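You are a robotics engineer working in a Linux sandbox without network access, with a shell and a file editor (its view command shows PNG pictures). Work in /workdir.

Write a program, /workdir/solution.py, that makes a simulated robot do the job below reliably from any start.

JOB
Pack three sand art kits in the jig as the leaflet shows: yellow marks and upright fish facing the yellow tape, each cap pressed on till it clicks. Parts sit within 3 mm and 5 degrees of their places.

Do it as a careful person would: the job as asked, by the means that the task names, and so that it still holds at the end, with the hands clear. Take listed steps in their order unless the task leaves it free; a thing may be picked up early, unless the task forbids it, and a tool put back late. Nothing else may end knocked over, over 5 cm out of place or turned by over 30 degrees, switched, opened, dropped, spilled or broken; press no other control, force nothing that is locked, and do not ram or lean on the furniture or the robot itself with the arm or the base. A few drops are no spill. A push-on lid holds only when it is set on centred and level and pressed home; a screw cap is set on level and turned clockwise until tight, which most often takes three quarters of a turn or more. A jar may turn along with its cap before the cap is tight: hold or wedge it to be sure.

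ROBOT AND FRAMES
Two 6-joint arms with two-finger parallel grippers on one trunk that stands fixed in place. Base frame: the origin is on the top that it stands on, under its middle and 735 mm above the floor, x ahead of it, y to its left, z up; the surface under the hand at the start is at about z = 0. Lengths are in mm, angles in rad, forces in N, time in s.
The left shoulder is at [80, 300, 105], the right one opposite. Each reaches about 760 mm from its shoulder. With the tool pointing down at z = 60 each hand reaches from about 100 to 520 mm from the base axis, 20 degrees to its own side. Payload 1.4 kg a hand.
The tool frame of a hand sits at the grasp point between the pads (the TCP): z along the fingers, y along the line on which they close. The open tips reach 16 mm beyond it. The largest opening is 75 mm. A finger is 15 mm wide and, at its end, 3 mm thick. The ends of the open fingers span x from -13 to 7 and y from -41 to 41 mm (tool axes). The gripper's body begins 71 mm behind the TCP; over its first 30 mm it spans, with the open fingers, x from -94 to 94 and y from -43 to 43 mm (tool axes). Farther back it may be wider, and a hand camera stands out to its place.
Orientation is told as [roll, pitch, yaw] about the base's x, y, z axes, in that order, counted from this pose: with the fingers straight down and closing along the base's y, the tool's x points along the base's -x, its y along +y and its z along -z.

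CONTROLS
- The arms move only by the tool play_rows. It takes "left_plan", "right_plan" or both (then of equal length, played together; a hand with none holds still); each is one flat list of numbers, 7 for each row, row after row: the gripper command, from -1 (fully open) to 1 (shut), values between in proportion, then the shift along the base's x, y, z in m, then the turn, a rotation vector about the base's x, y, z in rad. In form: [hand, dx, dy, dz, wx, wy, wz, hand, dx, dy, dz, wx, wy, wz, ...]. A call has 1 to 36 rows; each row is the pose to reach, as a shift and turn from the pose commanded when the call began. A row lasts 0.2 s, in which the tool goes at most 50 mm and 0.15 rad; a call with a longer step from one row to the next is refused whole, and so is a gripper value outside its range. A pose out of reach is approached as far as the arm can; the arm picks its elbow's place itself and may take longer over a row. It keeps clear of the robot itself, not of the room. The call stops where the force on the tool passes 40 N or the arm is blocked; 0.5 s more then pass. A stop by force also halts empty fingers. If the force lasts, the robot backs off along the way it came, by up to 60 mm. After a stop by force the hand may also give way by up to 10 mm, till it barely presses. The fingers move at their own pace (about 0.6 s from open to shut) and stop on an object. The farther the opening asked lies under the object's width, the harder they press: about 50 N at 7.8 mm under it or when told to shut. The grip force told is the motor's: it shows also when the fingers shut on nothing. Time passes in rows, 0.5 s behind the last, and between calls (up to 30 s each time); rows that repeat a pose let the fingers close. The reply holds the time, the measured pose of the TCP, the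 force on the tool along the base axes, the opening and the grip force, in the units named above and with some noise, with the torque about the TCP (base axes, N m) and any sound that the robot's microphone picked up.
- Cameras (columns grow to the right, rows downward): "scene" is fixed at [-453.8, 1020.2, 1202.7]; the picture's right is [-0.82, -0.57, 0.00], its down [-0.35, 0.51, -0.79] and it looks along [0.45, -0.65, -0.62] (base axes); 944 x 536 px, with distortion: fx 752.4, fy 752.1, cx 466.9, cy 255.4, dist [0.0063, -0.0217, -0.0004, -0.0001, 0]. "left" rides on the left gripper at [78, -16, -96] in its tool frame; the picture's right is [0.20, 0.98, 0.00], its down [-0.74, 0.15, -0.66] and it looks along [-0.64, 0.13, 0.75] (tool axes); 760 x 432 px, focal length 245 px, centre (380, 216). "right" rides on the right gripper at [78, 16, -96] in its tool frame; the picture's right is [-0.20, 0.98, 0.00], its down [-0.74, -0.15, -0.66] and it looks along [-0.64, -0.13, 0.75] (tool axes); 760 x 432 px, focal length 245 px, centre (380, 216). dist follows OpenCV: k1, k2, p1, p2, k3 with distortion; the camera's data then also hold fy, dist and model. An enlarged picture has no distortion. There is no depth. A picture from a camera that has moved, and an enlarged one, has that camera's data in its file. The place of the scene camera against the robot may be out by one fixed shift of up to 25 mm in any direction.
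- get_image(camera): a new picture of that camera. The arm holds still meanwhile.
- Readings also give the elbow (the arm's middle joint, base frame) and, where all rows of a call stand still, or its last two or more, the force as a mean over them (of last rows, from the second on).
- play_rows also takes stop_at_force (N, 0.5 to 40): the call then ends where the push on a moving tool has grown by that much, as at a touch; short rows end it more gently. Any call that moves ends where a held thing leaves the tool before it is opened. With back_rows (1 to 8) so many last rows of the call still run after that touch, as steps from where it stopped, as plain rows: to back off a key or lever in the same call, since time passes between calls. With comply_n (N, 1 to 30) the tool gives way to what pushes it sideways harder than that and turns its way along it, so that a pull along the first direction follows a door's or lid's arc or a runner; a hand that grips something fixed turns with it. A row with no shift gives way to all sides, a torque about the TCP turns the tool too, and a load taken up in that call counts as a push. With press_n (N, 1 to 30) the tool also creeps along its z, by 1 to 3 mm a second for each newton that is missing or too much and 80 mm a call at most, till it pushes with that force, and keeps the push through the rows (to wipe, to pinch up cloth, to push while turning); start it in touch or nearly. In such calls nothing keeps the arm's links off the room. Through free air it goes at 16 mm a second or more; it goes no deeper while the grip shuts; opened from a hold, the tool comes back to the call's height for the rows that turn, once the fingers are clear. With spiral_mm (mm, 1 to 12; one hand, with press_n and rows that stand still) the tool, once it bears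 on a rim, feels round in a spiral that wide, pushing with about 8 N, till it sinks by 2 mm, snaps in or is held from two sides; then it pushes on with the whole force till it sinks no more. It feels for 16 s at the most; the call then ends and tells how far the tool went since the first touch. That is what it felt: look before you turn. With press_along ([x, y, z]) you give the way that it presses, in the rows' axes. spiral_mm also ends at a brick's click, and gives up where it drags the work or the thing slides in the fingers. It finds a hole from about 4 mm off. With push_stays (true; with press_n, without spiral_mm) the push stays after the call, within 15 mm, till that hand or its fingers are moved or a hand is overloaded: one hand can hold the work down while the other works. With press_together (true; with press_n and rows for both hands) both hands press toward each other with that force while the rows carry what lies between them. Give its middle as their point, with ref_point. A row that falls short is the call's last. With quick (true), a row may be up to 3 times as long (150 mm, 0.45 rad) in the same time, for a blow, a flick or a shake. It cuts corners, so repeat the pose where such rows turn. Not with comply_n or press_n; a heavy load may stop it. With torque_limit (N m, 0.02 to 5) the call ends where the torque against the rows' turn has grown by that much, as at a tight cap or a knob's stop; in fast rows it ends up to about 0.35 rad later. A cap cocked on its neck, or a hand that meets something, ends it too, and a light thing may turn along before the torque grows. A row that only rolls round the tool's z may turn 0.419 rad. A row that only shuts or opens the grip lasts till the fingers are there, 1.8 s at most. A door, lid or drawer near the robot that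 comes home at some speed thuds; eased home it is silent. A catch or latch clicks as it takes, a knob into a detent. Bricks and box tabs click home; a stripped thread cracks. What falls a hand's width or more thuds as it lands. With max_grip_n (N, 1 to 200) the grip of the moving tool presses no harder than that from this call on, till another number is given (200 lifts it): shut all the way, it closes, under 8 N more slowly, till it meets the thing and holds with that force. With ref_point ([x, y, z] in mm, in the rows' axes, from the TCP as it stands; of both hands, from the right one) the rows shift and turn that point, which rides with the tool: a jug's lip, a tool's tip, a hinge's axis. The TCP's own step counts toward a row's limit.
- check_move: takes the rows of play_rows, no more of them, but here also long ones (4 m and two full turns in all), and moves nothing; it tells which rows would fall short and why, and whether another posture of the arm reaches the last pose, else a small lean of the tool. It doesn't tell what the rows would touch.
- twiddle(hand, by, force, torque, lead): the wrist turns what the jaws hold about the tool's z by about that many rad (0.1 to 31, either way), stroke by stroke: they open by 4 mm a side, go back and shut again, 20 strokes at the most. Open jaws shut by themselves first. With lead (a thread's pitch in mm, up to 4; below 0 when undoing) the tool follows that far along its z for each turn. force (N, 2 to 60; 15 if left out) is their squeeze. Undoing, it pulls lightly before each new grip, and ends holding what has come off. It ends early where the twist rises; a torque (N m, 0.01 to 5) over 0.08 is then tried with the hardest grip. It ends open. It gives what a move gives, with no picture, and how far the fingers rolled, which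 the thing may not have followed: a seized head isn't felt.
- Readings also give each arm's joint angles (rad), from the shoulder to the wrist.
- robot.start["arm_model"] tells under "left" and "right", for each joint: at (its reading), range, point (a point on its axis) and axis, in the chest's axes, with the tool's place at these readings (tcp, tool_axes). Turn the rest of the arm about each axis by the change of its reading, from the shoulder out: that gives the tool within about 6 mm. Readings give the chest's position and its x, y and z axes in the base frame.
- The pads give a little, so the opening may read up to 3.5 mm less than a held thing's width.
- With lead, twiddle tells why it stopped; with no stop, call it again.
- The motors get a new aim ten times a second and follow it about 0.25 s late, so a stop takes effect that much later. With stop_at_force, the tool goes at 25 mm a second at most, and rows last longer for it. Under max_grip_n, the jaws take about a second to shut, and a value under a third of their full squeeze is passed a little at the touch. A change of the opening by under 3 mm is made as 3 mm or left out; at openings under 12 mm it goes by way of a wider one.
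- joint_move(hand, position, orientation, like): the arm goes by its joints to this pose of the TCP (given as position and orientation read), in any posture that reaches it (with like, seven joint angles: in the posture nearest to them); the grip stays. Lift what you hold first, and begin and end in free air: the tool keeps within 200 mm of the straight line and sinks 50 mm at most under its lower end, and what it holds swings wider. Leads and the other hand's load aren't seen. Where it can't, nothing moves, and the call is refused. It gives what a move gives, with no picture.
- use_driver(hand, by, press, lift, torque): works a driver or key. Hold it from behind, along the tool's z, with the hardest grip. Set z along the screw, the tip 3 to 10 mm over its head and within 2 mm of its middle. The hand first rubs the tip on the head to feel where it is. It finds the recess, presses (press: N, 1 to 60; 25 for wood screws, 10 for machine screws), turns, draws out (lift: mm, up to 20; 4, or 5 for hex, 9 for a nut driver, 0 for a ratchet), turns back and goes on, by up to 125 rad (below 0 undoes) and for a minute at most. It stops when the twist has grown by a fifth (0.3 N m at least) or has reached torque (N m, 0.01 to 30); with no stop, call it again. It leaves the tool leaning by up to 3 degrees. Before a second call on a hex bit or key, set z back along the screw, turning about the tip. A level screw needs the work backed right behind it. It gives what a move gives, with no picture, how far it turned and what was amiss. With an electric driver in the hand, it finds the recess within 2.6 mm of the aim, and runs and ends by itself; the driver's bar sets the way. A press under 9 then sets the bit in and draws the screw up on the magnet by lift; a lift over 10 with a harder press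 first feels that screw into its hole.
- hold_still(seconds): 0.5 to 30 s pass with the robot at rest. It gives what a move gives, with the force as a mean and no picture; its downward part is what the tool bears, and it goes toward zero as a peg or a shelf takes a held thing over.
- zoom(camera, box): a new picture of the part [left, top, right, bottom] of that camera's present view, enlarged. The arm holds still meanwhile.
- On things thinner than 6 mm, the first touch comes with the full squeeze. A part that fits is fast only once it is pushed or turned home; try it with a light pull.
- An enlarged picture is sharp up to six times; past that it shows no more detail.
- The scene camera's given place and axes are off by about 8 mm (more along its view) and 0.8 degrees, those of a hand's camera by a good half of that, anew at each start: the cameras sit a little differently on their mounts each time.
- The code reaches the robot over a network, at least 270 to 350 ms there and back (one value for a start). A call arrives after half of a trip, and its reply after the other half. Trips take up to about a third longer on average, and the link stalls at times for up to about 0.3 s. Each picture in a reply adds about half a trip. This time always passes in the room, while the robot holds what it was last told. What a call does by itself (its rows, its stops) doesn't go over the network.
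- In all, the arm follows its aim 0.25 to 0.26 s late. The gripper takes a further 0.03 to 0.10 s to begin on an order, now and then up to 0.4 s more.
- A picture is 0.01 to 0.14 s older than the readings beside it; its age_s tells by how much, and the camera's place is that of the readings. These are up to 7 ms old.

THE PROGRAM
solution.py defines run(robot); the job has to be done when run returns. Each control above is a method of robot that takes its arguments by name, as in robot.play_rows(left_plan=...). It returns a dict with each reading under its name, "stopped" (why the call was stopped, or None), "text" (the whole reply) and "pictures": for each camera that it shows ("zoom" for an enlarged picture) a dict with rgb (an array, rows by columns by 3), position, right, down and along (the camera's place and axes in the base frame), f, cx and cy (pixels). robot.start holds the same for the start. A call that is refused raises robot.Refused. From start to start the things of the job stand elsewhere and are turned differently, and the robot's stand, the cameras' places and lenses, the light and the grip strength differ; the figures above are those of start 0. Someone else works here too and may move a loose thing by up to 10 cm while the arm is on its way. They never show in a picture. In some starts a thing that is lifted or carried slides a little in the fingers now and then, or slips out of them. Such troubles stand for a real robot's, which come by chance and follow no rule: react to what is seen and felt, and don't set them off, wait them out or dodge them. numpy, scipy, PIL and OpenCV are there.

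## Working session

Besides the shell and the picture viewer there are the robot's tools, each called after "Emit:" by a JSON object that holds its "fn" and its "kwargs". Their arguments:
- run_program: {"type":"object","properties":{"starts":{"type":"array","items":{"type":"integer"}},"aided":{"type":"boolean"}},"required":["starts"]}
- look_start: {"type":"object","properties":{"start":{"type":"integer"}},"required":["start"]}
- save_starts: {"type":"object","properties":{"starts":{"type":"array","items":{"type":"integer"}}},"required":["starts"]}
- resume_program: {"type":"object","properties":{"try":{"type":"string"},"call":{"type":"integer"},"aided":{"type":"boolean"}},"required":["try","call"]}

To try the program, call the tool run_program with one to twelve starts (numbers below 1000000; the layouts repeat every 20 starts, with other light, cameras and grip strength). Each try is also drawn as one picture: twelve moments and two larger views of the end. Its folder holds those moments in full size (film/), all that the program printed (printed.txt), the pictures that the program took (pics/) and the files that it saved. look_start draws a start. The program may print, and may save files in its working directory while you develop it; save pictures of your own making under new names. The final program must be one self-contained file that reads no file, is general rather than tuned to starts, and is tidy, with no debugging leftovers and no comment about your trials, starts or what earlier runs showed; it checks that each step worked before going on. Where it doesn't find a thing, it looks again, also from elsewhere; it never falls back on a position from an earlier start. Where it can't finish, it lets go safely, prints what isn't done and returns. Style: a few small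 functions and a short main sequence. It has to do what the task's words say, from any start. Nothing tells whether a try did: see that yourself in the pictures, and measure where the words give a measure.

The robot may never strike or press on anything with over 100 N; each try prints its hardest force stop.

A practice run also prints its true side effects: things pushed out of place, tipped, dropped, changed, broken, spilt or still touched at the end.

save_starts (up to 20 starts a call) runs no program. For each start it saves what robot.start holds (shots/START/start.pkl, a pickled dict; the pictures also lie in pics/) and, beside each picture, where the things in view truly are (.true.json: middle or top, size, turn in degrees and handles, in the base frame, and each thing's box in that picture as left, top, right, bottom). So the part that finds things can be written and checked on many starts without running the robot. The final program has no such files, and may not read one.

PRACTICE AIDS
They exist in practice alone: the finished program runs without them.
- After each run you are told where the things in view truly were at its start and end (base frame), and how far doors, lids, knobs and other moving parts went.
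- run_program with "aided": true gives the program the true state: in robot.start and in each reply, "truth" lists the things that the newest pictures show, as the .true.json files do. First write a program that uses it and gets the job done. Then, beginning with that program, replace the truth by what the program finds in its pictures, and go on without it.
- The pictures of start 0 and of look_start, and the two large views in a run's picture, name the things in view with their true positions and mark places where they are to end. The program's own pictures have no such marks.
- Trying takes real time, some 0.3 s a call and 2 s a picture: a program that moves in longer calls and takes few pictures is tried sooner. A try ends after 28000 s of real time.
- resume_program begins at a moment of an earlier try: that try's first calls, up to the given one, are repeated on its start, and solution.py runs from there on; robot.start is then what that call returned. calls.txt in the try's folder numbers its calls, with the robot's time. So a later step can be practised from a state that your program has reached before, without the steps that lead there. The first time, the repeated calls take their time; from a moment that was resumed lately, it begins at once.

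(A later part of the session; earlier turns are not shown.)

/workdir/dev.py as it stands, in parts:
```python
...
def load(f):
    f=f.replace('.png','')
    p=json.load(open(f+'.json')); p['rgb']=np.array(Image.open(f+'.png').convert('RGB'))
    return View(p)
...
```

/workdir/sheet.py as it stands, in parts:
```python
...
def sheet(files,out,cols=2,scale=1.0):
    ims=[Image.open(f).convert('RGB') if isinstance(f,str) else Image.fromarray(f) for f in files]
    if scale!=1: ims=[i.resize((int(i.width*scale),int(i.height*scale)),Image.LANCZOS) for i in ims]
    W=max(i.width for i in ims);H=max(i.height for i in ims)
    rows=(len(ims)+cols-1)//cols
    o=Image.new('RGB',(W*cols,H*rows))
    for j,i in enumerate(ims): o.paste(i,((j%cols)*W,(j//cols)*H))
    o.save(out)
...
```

Emit:
{"fn": "run_program", "kwargs": {"starts": [62,63,64,65,66,67,68,69]}}

```text
start 62: the program ran to its end; ended at 1381 s after 782 calls; force stops 0; side effects: none; picture: runs/034_start62/film.png
truly, at the start (base frame, mm): packing jig middle [288.0, 57.0, 20.0], turned -171.0 degrees; clear kit case middle [268.0, 395.0, 65.0], turned -94.0 degrees; fish picture board middle [264.0, -125.0, 71.0], turned -90.0 degrees; carded sand strip middle [265.0, -208.0, 67.0], turned -90.0 degrees; long peeling stick middle [263.0, -259.0, 68.0], turned -90.0 degrees; clear kit case middle [347.0, 390.0, 65.0], turned -94.0 degrees; fish picture board middle [344.0, -125.0, 71.0], turned -90.0 degrees; carded sand strip middle [345.0, -208.0, 67.0], turned -90.0 degrees; long peeling stick middle [344.0, -262.0, 68.0], turned -90.0 degrees; clear kit case middle [427.0, 385.0, 65.0], turned -94.0 degrees; fish picture board middle [427.0, -125.0, 71.0], turned -90.0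 degrees; carded sand strip middle [425.0, -208.0, 67.0], turned -90.0 degrees; long peeling stick middle [426.0, -258.0, 68.0], turned -90.0 degrees; red header cap middle [275.0, 513.0, 33.0], turned -94.0 degrees; red header cap middle [354.0, 559.0, 21.0], turned -171.0 degrees; red header cap middle [435.0, 503.0, 33.0], turned -94.0 degrees
truly, at the end (base frame, mm): packing jig middle [288.0, 57.0, 20.0], turned -171.0 degrees; clear kit case middle [288.0, 57.0, 64.0], turned -171.0 degrees; fish picture board middle [182.0, 36.0, 73.0], turned -171.0 degrees; carded sand strip middle [419.0, 81.0, 69.0], turned -171.0 degrees; long peeling stick middle [153.0, 39.0, 70.0], turned 56.0 degrees; clear kit case middle [180.0, 40.0, 64.0], turned -171.0 degrees; fish picture board middle [290.0, 53.0, 73.0], turned -171.0 degrees; carded sand strip middle [311.0, 63.0, 69.0], turned -171.0 degrees; long peeling stick middle [262.0, 55.0, 70.0], turned -1.0 degrees; clear kit case middle [396.0, 74.0, 64.0], turned -171.0 degrees; fish picture board middle [397.0, 69.0, 73.0], turned -171.0 degrees; carded sand strip middle [202.0, 46.0, 69.0], turned -173.0 degrees; long peeling stick middle [369.0, 71.0, 70.0], turned -26.0 degrees; red header cap middle [396.0, 74.0, 128.0], turned -171.0 degrees; red header cap middle [180.0, 40.0, 128.0], turned 9.0 degrees; red header cap middle [288.0, 57.0, 128.0], turned -171.0 degrees

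start 63: the program ran to its end; ended at 1676 s after 860 calls; force stops 0; side effects: none; picture: runs/034_start63/film.png
truly, at the start (base frame, mm): packing jig middle [249.0, -85.0, 20.0], turned 144.0 degrees; clear kit case middle [197.0, 137.0, 65.0], turned -91.0 degrees; fish picture board middle [214.0, -375.0, 71.0], turned -90.0 degrees; carded sand strip middle [215.0, -458.0, 67.0], turned -90.0 degrees; long peeling stick middle [213.0, -509.0, 68.0], turned -90.0 degrees; clear kit case middle [277.0, 135.0, 65.0], turned -91.0 degrees; fish picture board middle [294.0, -375.0, 71.0], turned -90.0 degrees; carded sand strip middle [295.0, -458.0, 67.0], turned -90.0 degrees; long peeling stick middle [294.0, -512.0, 68.0], turned -90.0 degrees; clear kit case middle [357.0, 134.0, 65.0], turned -91.0 degrees; fish picture board middle [377.0, -375.0, 71.0], turned -90.0 degrees; carded sand strip middle [375.0, -458.0, 67.0], turned -90.0 degrees; long peeling stick middle [376.0, -508.0, 68.0], turned -90.0 degrees; red header cap middle [220.0, 289.0, 21.0], turned 55.0 degrees; red header cap middle [279.0, 253.0, 33.0], turned -91.0 degrees; red header cap middle [373.0, 303.0, 21.0], turned -176.0 degrees
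truly, at the end (base frame, mm): packing jig middle [249.0, -85.0, 20.0], turned 144.0 degrees; clear kit case middle [249.0, -86.0, 64.0], turned 143.0 degrees; fish picture board middle [157.0, -23.0, 73.0], turned 144.0 degrees; carded sand strip middle [179.0, -27.0, 69.0], turned 144.0 degrees; long peeling stick middle [229.0, -66.0, 70.0], turned 144.0 degrees; clear kit case middle [339.0, -150.0, 64.0], turned 144.0 degrees; fish picture board middle [335.0, -154.0, 73.0], turned 144.0 degrees; carded sand strip middle [270.0, -95.0, 69.0], turned 143.0 degrees; long peeling stick middle [319.0, -130.0, 70.0], turned -52.0 degrees; clear kit case middle [160.0, -19.0, 64.0], turned 144.0 degrees; fish picture board middle [246.0, -89.0, 73.0], turned 143.0 degrees; carded sand strip middle [360.0, -162.0, 69.0], turned 144.0 degrees; long peeling stick middle [138.0, 0.0, 70.0], turned 133.0 degrees; red header cap middle [339.0, -150.0, 128.0], turned 144.0 degrees; red header cap middle [249.0, -86.0, 128.0], turned 143.0 degrees; red header cap middle [160.0, -19.0, 128.0], turned 144.0 degrees

start 64: the program ran to its end; ended at 1448 s after 808 calls; force stops 0; side effects: none; picture: runs/034_start64/film.png
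truly, at the start (base frame, mm): packing jig middle [263.0, -84.0, 20.0], turned -32.0 degrees; clear kit case middle [215.0, 137.0, 65.0], turned -90.0 degrees; fish picture board middle [214.0, -375.0, 71.0], turned -90.0 degrees; carded sand strip middle [215.0, -458.0, 67.0], turned -90.0 degrees; long peeling stick middle [216.0, -513.0, 68.0], turned -91.0 degrees; clear kit case middle [295.0, 137.0, 65.0], turned -90.0 degrees; fish picture board middle [294.0, -375.0, 71.0], turned -90.0 degrees; carded sand strip middle [295.0, -458.0, 67.0], turned -90.0 degrees; long peeling stick middle [294.0, -512.0, 68.0], turned -90.0 degrees; clear kit case middle [375.0, 137.0, 65.0], turned -90.0 degrees; fish picture board middle [377.0, -375.0, 71.0], turned -90.0 degrees; carded sand strip middle [375.0, -458.0, 67.0], turned -90.0 degrees; long peeling stick middle [376.0, -508.0, 68.0], turned -90.0 degrees; red header cap middle [215.0, 255.0, 33.0], turned -90.0 degrees; red header cap middle [307.0, 295.0, 21.0], turned 118.0 degrees; red header cap middle [408.0, 254.0, 21.0], turned 38.0 degrees
truly, at the end (base frame, mm): packing jig middle [263.0, -84.0, 20.0], turned -32.0 degrees; clear kit case middle [170.0, -25.0, 64.0], turned -32.0 degrees; clear kit case middle [263.0, -85.0, 64.0], turned -32.0 degrees; clear kit case middle [357.0, -143.0, 64.0], turned -32.0 degrees; red header cap middle [170.0, -25.0, 128.0], turned -32.0 degrees; red header cap middle [263.0, -85.0, 128.0], turned 148.0 degrees; red header cap middle [357.0, -143.0, 128.0], turned 148.0 degrees

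start 65: the program ran to its end; ended at 1515 s after 838 calls; force stops 0; side effects: none; picture: runs/034_start65/film.png
truly, at the start (base frame, mm): packing jig middle [275.0, 180.0, 20.0], turned -90.0 degrees; clear kit case middle [215.0, 437.0, 65.0], turned -90.0 degrees; fish picture board middle [214.0, -75.0, 71.0], turned -90.0 degrees; carded sand strip middle [215.0, -158.0, 67.0], turned -90.0 degrees; long peeling stick middle [213.0, -209.0, 68.0], turned -90.0 degrees; clear kit case middle [295.0, 437.0, 65.0], turned -90.0 degrees; fish picture board middle [294.0, -75.0, 71.0], turned -90.0 degrees; carded sand strip middle [295.0, -158.0, 67.0], turned -90.0 degrees; long peeling stick middle [294.0, -212.0, 68.0], turned -90.0 degrees; clear kit case middle [375.0, 437.0, 65.0], turned -90.0 degrees; fish picture board middle [377.0, -75.0, 71.0], turned -90.0 degrees; carded sand strip middle [375.0, -158.0, 67.0], turned -90.0 degrees; long peeling stick middle [376.0, -208.0, 68.0], turned -90.0 degrees; red header cap middle [215.0, 555.0, 33.0], turned -90.0 degrees; red header cap middle [312.0, 591.0, 21.0], turned -105.0 degrees; red header cap middle [390.0, 562.0, 21.0], turned -52.0 degrees
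truly, at the end (base frame, mm): packing jig middle [275.0, 180.0, 20.0], turned -90.0 degrees; clear kit case middle [275.0, 290.0, 64.0], turned -90.0 degrees; fish picture board middle [281.0, 180.0, 73.0], turned -90.0 degrees; carded sand strip middle [271.0, 310.0, 69.0], turned -90.0 degrees; long peeling stick middle [272.0, 151.0, 70.0], turned -16.0 degrees; clear kit case middle [276.0, 179.0, 64.0], turned -90.0 degrees; fish picture board middle [280.0, 291.0, 73.0], turned -90.0 degrees; carded sand strip middle [274.0, 199.0, 69.0], turned -91.0 degrees; long peeling stick middle [272.0, 261.0, 70.0], turned -73.0 degrees; clear kit case middle [275.0, 71.0, 64.0], turned -90.0 degrees; fish picture board middle [281.0, 72.0, 73.0], turned -90.0 degrees; carded sand strip middle [273.0, 95.0, 69.0], turned -90.0 degrees; long peeling stick middle [273.0, 42.0, 70.0], turned -19.0 degrees; red header cap middle [276.0, 179.0, 128.0], turned 90.0 degrees; red header cap middle [275.0, 71.0, 128.0], turned 90.0 degrees; red header cap middle [275.0, 290.0, 128.0], turned -90.0 degrees

start 66: the program ran to its end; ended at 1628 s after 863 calls; force stops 0; side effects: none; picture: runs/034_start66/film.png
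truly, at the start (base frame, mm): packing jig middle [263.0, -85.0, 20.0], turned 168.0 degrees; clear kit case middle [215.0, 137.0, 65.0], turned -90.0 degrees; fish picture board middle [214.0, -375.0, 71.0], turned -90.0 degrees; carded sand strip middle [215.0, -458.0, 67.0], turned -90.0 degrees; long peeling stick middle [213.0, -509.0, 68.0], turned -90.0 degrees; clear kit case middle [295.0, 137.0, 65.0], turned -90.0 degrees; fish picture board middle [294.0, -375.0, 71.0], turned -90.0 degrees; carded sand strip middle [295.0, -458.0, 67.0], turned -90.0 degrees; long peeling stick middle [294.0, -512.0, 68.0], turned -90.0 degrees; clear kit case middle [375.0, 137.0, 65.0], turned -90.0 degrees; fish picture board middle [377.0, -375.0, 71.0], turned -90.0 degrees; carded sand strip middle [375.0, -458.0, 67.0], turned -90.0 degrees; long peeling stick middle [376.0, -508.0, 68.0], turned -90.0 degrees; red header cap middle [219.0, 241.0, 21.0], turned 8.0 degrees; red header cap middle [249.0, 300.0, 21.0], turned 6.0 degrees; red header cap middle [372.0, 290.0, 21.0], turned 61.0 degrees
truly, at the end (base frame, mm): packing jig middle [263.0, -85.0, 20.0], turned 168.0 degrees; clear kit case middle [155.0, -61.0, 64.0], turned 168.0 degrees; fish picture board middle [260.0, -90.0, 73.0], turned 168.0 degrees; carded sand strip middle [285.0, -87.0, 69.0], turned 168.0 degrees; clear kit case middle [370.0, -109.0, 64.0], turned 168.0 degrees; fish picture board middle [155.0, -66.0, 73.0], turned 168.0 degrees; long peeling stick middle [344.0, -100.0, 70.0], turned -25.0 degrees; clear kit case middle [263.0, -84.0, 64.0], turned 168.0 degrees; fish picture board middle [369.0, -115.0, 73.0], turned 168.0 degrees; carded sand strip middle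 [394.0, -112.0, 69.0], turned 165.0 degrees; red header cap middle [370.0, -109.0, 128.0], turned 168.0 degrees; red header cap middle [155.0, -61.0, 128.0], turned -12.0 degrees; red header cap middle [263.0, -84.0, 128.0], turned 167.0 degrees

start 67: the program ran to its end; ended at 1449 s after 772 calls; force stops 0; side effects: none; picture: runs/034_start67/film.png
truly, at the start (base frame, mm): packing jig middle [261.0, -95.0, 20.0], turned -166.0 degrees; clear kit case middle [219.0, 145.0, 65.0], turned -85.0 degrees; fish picture board middle [214.0, -375.0, 71.0], turned -90.0 degrees; carded sand strip middle [215.0, -458.0, 67.0], turned -90.0 degrees; long peeling stick middle [213.0, -509.0, 68.0], turned -90.0 degrees; clear kit case middle [298.0, 152.0, 65.0], turned -85.0 degrees; fish picture board middle [294.0, -375.0, 71.0], turned -90.0 degrees; carded sand strip middle [295.0, -458.0, 67.0], turned -90.0 degrees; long peeling stick middle [294.0, -512.0, 68.0], turned -90.0 degrees; clear kit case middle [378.0, 159.0, 65.0], turned -85.0 degrees; fish picture board middle [377.0, -375.0, 71.0], turned -90.0 degrees; carded sand strip middle [375.0, -458.0, 67.0], turned -90.0 degrees; long peeling stick middle [376.0, -508.0, 68.0], turned -90.0 degrees; red header cap middle [214.0, 250.0, 21.0], turned 176.0 degrees; red header cap middle [288.0, 269.0, 33.0], turned -85.0 degrees; red header cap middle [368.0, 277.0, 33.0], turned -85.0 degrees
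truly, at the end (base frame, mm): packing jig middle [261.0, -95.0, 20.0], turned -166.0 degrees; clear kit case middle [367.0, -68.0, 64.0], turned -166.0 degrees; fish picture board middle [156.0, -128.0, 73.0], turned -166.0 degrees; carded sand strip middle [388.0, -60.0, 69.0], turned -166.0 degrees; long peeling stick middle [338.0, -74.0, 70.0], turned -21.0 degrees; clear kit case middle [262.0, -95.0, 64.0], turned -166.0 degrees; fish picture board middle [265.0, -101.0, 73.0], turned -166.0 degrees; carded sand strip middle [178.0, -114.0, 69.0], turned -166.0 degrees; long peeling stick middle [235.0, -98.0, 70.0], turned -32.0 degrees; clear kit case middle [155.0, -122.0, 64.0], turned -166.0 degrees; fish picture board middle [367.0, -73.0, 73.0], turned -166.0 degrees; carded sand strip middle [284.0, -86.0, 69.0], turned -166.0 degrees; long peeling stick middle [128.0, -126.0, 70.0], turned 47.0 degrees; red header cap middle [262.0, -95.0, 128.0], turned -166.0 degrees; red header cap middle [155.0, -122.0, 128.0], turned -166.0 degrees; red header cap middle [367.0, -68.0, 128.0], turned -166.0 degrees

start 68: the program ran to its end; ended at 1631 s after 864 calls; force stops 0; side effects: none; picture: runs/034_start68/film.png
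truly, at the start (base frame, mm): packing jig middle [250.0, -106.0, 20.0], turned -59.0 degrees; clear kit case middle [226.0, 143.0, 65.0], turned -87.0 degrees; fish picture board middle [214.0, -375.0, 71.0], turned -90.0 degrees; carded sand strip middle [215.0, -458.0, 67.0], turned -90.0 degrees; long peeling stick middle [213.0, -509.0, 68.0], turned -90.0 degrees; clear kit case middle [306.0, 147.0, 65.0], turned -87.0 degrees; fish picture board middle [294.0, -375.0, 71.0], turned -90.0 degrees; carded sand strip middle [295.0, -458.0, 67.0], turned -90.0 degrees; long peeling stick middle [294.0, -512.0, 68.0], turned -90.0 degrees; clear kit case middle [385.0, 152.0, 65.0], turned -87.0 degrees; fish picture board middle [377.0, -375.0, 71.0], turned -90.0 degrees; carded sand strip middle [375.0, -458.0, 67.0], turned -90.0 degrees; long peeling stick middle [376.0, -508.0, 68.0], turned -90.0 degrees; red header cap middle [219.0, 261.0, 33.0], turned -87.0 degrees; red header cap middle [261.0, 249.0, 21.0], turned -85.0 degrees; red header cap middle [334.0, 285.0, 21.0], turned 74.0 degrees
truly, at the end (base frame, mm): packing jig middle [250.0, -106.0, 20.0], turned -59.0 degrees; clear kit case middle [194.0, -10.0, 64.0], turned -59.0 degrees; fish picture board middle [311.0, -199.0, 73.0], turned -59.0 degrees; clear kit case middle [251.0, -106.0, 64.0], turned -60.0 degrees; fish picture board middle [256.0, -105.0, 73.0], turned -60.0 degrees; clear kit case middle [307.0, -201.0, 64.0], turned -59.0 degrees; fish picture board middle [199.0, -6.0, 73.0], turned -59.0 degrees; red header cap middle [194.0, -10.0, 128.0], turned -59.0 degrees; red header cap middle [307.0, -201.0, 128.0], turned -59.0 degrees; red header cap middle [251.0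, -106.0, 128.0], turned 120.0 degrees

start 69: the program ran to its end; ended at 1631 s after 849 calls; force stops 0; side effects: none; picture: runs/034_start69/film.png
truly, at the start (base frame, mm): packing jig middle [207.0, 115.0, 20.0], turned 172.0 degrees; clear kit case middle [165.0, 487.0, 65.0], turned -90.0 degrees; fish picture board middle [164.0, -25.0, 71.0], turned -90.0 degrees; carded sand strip middle [165.0, -108.0, 67.0], turned -90.0 degrees; long peeling stick middle [163.0, -159.0, 68.0], turned -90.0 degrees; clear kit case middle [245.0, 487.0, 65.0], turned -90.0 degrees; fish picture board middle [244.0, -25.0, 71.0], turned -90.0 degrees; carded sand strip middle [245.0, -108.0, 67.0], turned -90.0 degrees; long peeling stick middle [244.0, -162.0, 68.0], turned -90.0 degrees; clear kit case middle [325.0, 487.0, 65.0], turned -90.0 degrees; fish picture board middle [327.0, -25.0, 71.0], turned -90.0 degrees; carded sand strip middle [325.0, -108.0, 67.0], turned -90.0 degrees; long peeling stick middle [326.0, -158.0, 68.0], turned -90.0 degrees; red header cap middle [171.0, 647.0, 21.0], turned -131.0 degrees; red header cap middle [245.0, 605.0, 33.0], turned -90.0 degrees; red header cap middle [325.0, 605.0, 33.0], turned -90.0 degrees
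truly, at the end (base frame, mm): packing jig middle [207.0, 115.0, 20.0], turned 172.0 degrees; carded sand strip middle [120.0, 131.0, 69.0], turned 172.0 degrees; clear kit case middle [207.0, 115.0, 64.0], turned 172.0 degrees; carded sand strip middle [230.0, 116.0, 69.0], turned 172.0 degrees; clear kit case middle [97.0, 131.0, 64.0], turned 172.0 degrees; red header cap middle [97.0, 131.0, 128.0], turned -8.0 degrees; red header cap middle [317.0, 100.0, 128.0], turned 172.0 degrees; red header cap middle [207.0, 114.0, 129.0], turned 172.0 degrees
```

```bash
cd /workdir; for s in 62 63 64 65 66 67 68 69; do echo $s; head -c 300 runs/034_start$s/printed.txt; done; ls runs/034_start64 runs/034_start64/film; python -c "
from PIL import Image
print(Image.open('runs/034_start64/film.png').size)"
```

```text
62
63
64
65
66
67
68
69
runs/034_start64:
calls.txt
film
film.png
pics
printed.txt
solution.py

runs/034_start64/film:
00_0s.png
01_62s.png
02_103s.png
03_181s.png
04_253s.png
05_356s.png
06_498s.png
07_688s.png
08_943s.png
09_1103s.png
10_1290s.png
11_1448s.png
(1280, 1000)
```

View /workdir/runs/034_start64/film.png

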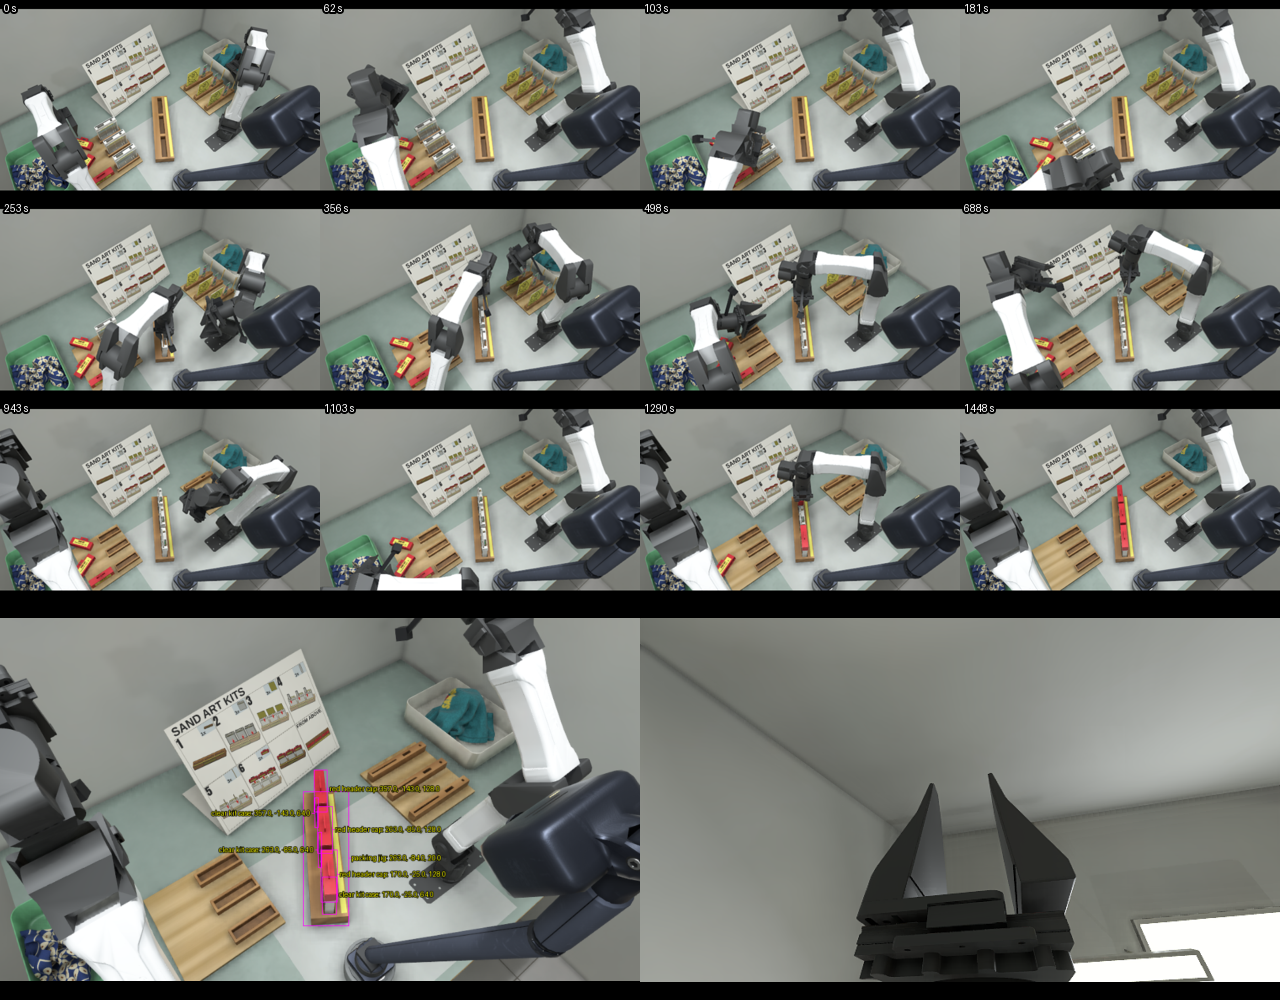

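```bash
cd /workdir; ls runs/034_start64/pics | wc -l; ls runs/034_start64/pics | tail -40 | tr '\n' ' '; echo; tail -5 runs/034_start64/calls.txt | cut -c1-200; cat sheet.py | head -30
```

```text
518
788_zoom.json 788_zoom.png 790_zoom.json 790_zoom.png 802_right.json 802_right.png 803_zoom.json 803_zoom.png 807_right.json 807_right.png 808_zoom.json 808_zoom.png 810_zoom.json 810_zoom.png 812_zoom.json 812_zoom.png 824_right.json 824_right.png 827_left.json 827_left.png 828_zoom.json 828_zoom.png 830_zoom.json 830_zoom.png 831_zoom.json 831_zoom.png 833_zoom.json 833_zoom.png 834_zoom.json 834_zoom.png 842_zoom.json 842_zoom.png 847_left.json 847_left.png 848_zoom.json 848_zoom.png 850_zoom.json 850_zoom.png 852_zoom.json 852_zoom.png 
804 1438.7 s play_rows
805 1440.2 s play_rows
806 1442.0 s play_rows
807 1443.6 s play_rows
808 1448.0 s play_rows
import sys
from PIL import Image
def sheet(files,out,cols=2,scale=1.0):
    ims=[Image.open(f).convert('RGB') if isinstance(f,str) else Image.fromarray(f) for f in files]
    if scale!=1: ims=[i.resize((int(i.width*scale),int(i.height*scale)),Image.LANCZOS) for i in ims]
    W=max(i.width for i in ims);H=max(i.height for i in ims)
    rows=(len(ims)+cols-1)//cols
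    o=Image.new('RGB',(W*cols,H*rows))
    for j,i in enumerate(ims): o.paste(i,((j%cols)*W,(j//cols)*H))
    o.save(out)
if __name__=='__main__':
    sheet(sys.argv[4:],sys.argv[1],int(sys.argv[2]),float(sys.argv[3]))
```

```bash
cd /workdir; cat > chk.py <<'E'
"""chk.py RUN x y yaw [RUN x y yaw ...]: for each pocket the last close-up of the open case"""
import sys,glob,json,numpy as np
from PIL import Image
from sheet import sheet
a=sys.argv[1:];ims=[]
for k in range(0,len(a),4):
    run=glob.glob('runs/*_start'+a[k])[-1];run=sorted(glob.glob('runs/*_start'+a[k]))[-1];x,y,yaw=map(float,a[k+1:k+4]);yaw=np.radians(yaw)
    ex=np.array([np.cos(yaw),np.sin(yaw),0]);ey=np.array([-ex[1],ex[0],0])
    fs=sorted(glob.glob(run+'/pics/*.json'),key=lambda f:int(f.split('/')[-1].split('_')[0]))
    best={}
    for i,f in enumerate(fs):
        if 'zoom' not in f or i==0 or 'zoom' in fs[i-1]: continue
        c=json.load(open(f));p=np.array(c['position'])
        im=None
        for px in(-110,0,110):
            m=np.array([x,y,118])+px*ex;d=m-p
            z=d@c['along'];u=d@c['right']/z*c['f']+c['cx'];v=d@c['down']/z*c['f']+c['cy']
            if 150<z<420 and d@ey>0.4*-d[2]>0 and abs(u-380)<130 and abs(v-200)<190:
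                im=np.array(Image.open(f[:-4]+'png').convert('RGB')).astype(int)
                red=((im[...,0]>1.6*im[...,1])&(im[...,0]>1.6*im[...,2])).mean()
                if red<0.035: best[px]=f
    print(a[k],{p:f.split('/')[-1] for p,f in best.items()})
    ims+=[best[p][:-4]+'png' if p in best else np.zeros((432,760,3),np.uint8) for p in(-110,0,110)]
sheet(ims,'v/a.png',3,0.62)
E
python chk.py 64 263 -84 -32 66 263 -85 168 68 250 -106 -59 69 207 115 172
```

```text
64 {0: '575_zoom.json', 110: '622_zoom.json', -110: '483_zoom.json'}
66 {-110: '599_zoom.json', 0: '645_zoom.json', 110: '627_zoom.json'}
68 {0: '639_zoom.json', 110: '685_zoom.json'}
69 {-110: '681_zoom.json', 110: '700_zoom.json', 0: '681_zoom.json'}
```

View /workdir/v/a.png

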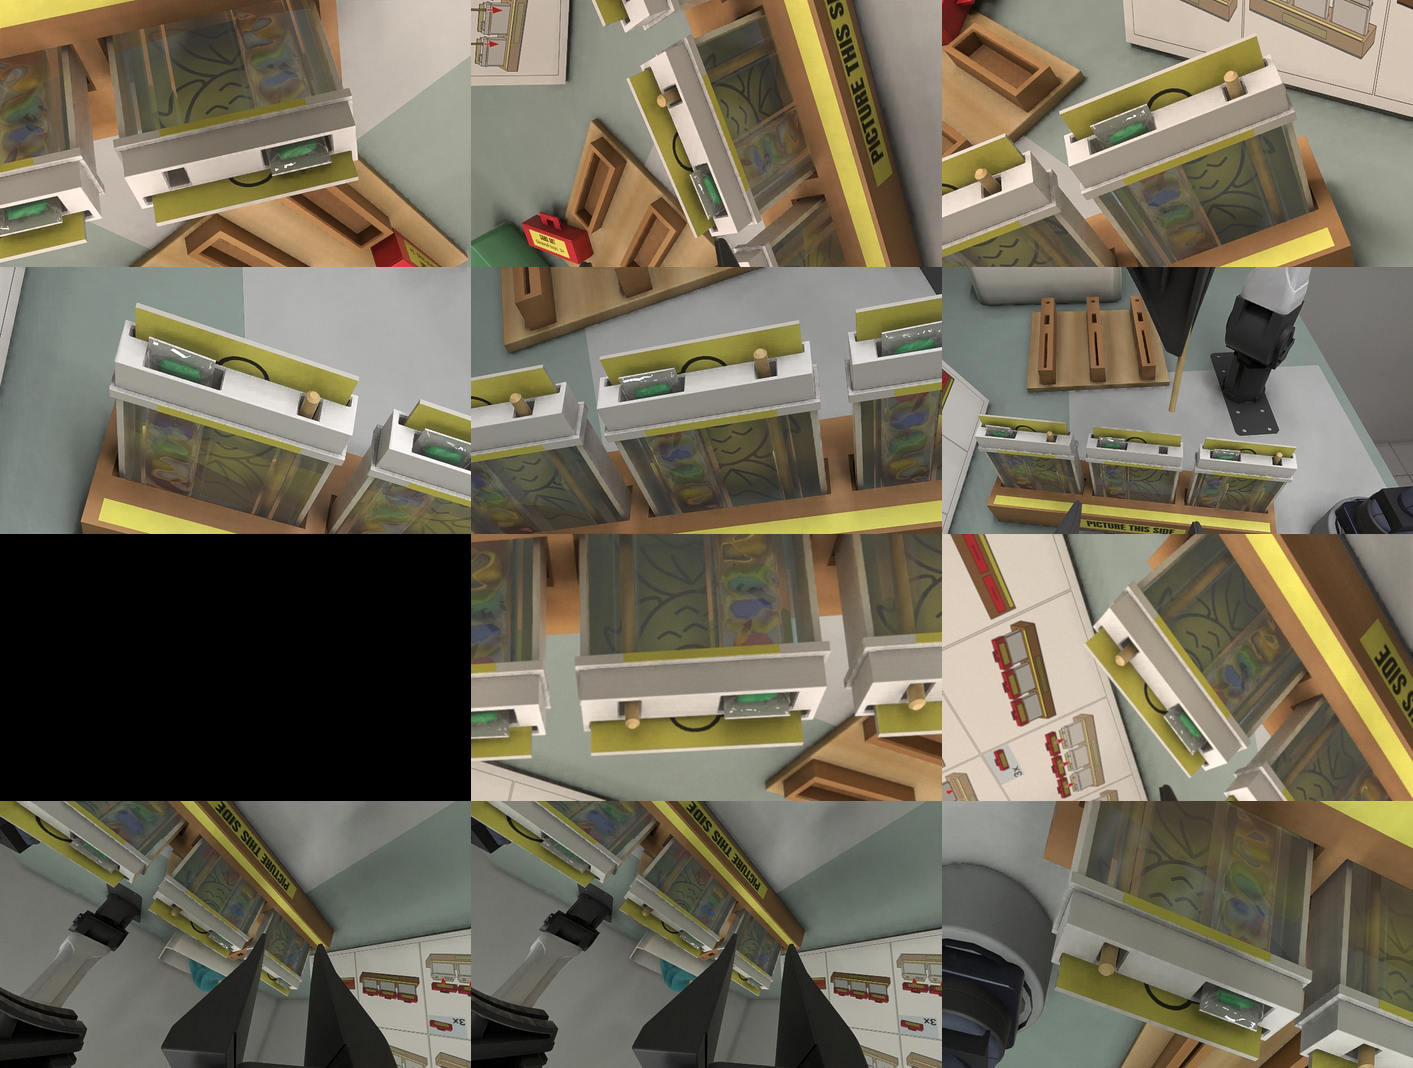

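```bash
cd /workdir; python - <<'E'
import glob
from sheet import sheet
fs=[]
for s,lo,hi in((64,576,700),(68,560,700),(69,600,740)):
    f=sorted(glob.glob(f'runs/034_start{s}/pics/*.png'),key=lambda f:int(f.split('/')[-1].split('_')[0]))
    n=lambda f:int(f.split('/')[-1].split('_')[0])
    # inspect signature: plain picture, one zoom, then (plain picture)
    c=[f[i] for i in range(1,len(f)-1) if lo<n(f[i])<hi and 'zoom' in f[i] and 'zoom' not in f[i-1] and 'zoom' not in f[i+1]]
    print(s,[n(x) for x in c]);fs+=c[:4]+[c[-1]]*(4-len(c[:4]))
sheet(fs,'v/a.png',4,0.46)
E
```

```text
64 [622, 641, 644, 649]
68 [594, 639, 685]
69 [610, 655, 700, 714, 717, 721]
```

View /workdir/v/a.png

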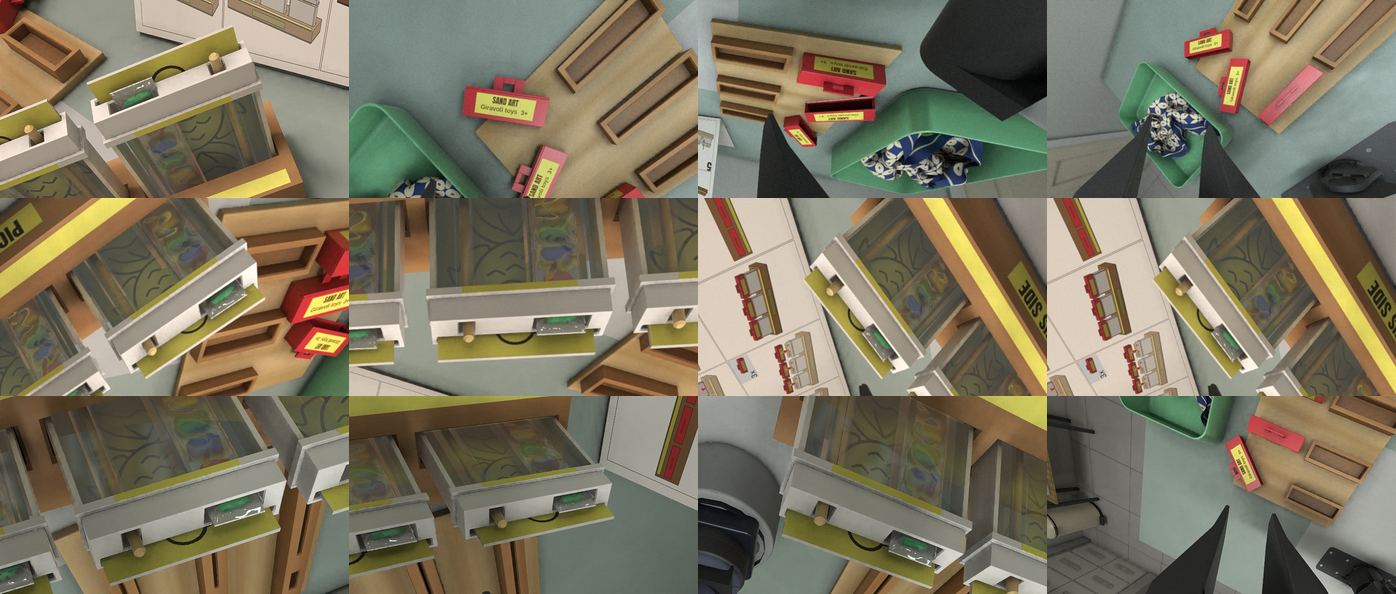

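```bash
cd /workdir; cat > chk.py <<'E'
"""chk.py START...: the last three inspection close-ups before the caps"""
import glob,sys,numpy as np
from PIL import Image
from sheet import sheet
fs=[];n=lambda f:int(f.split('/')[-1].split('_')[0])
for s in sys.argv[1:]:
    run=sorted(glob.glob(f'runs/*_start{s}'))[-1]
    f=sorted(glob.glob(run+'/pics/*.png'),key=n)
    c=[f[i] for i in range(1,len(f)-1) if 'zoom' in f[i] and 'zoom' not in f[i-1] and 'zoom' not in f[i+1] and n(f[i])>300]
    # the cap stage begins with a run of overviews in quick succession
    k=next(i for i in range(len(c)-3) if n(c[i+3])-n(c[i])<22)
    print(s,[n(x) for x in c[k-3:k]]);fs+=c[k-3:k]
sheet(fs,'v/a.png',3,0.5)
E
python chk.py 64
```

```text
Traceback (most recent call last):
  File "/workdir/chk.py", line 11, in <module>
    k=next(i for i in range(len(c)-3) if n(c[i+3])-n(c[i])<22)
StopIteration
```

View /workdir/v/a.png

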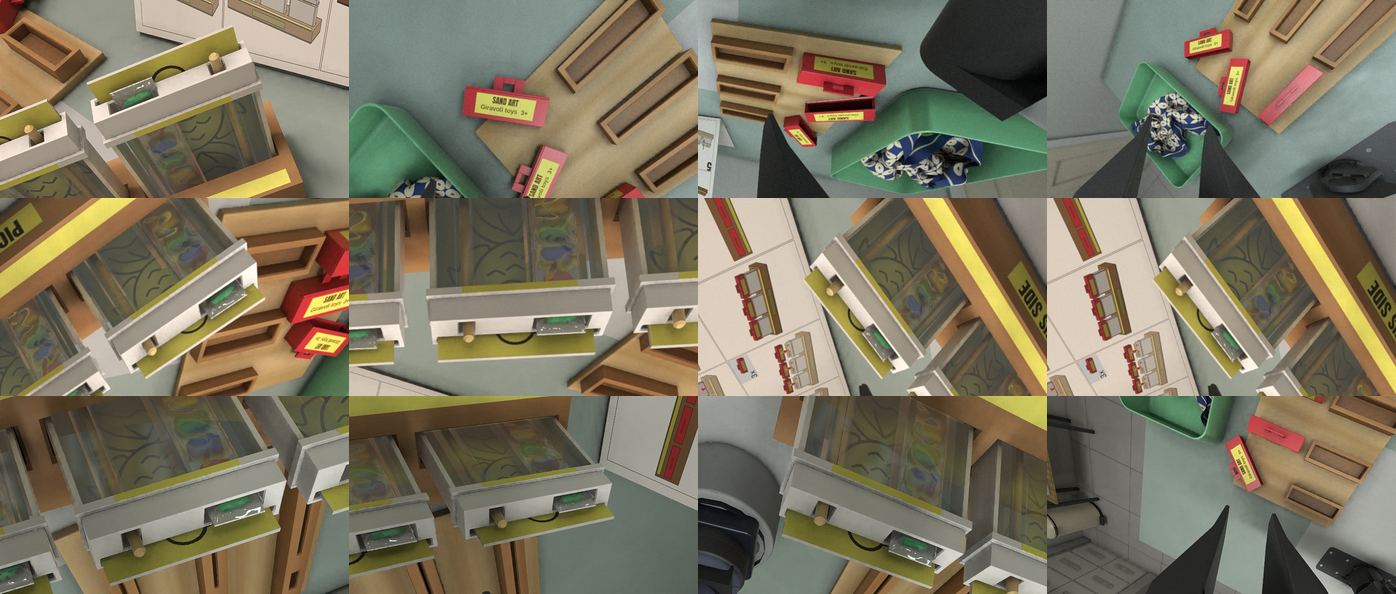

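```bash
cd /workdir; sed -i 's/n(c\[i+3\])-n(c\[i\])<22/n(c[i+2])-n(c[i])<14/; s/range(len(c)-3)/range(len(c)-2)/' chk.py; python chk.py 64 66
```

```text
64 [529, 575, 622]
66 [552, 599, 645]
```

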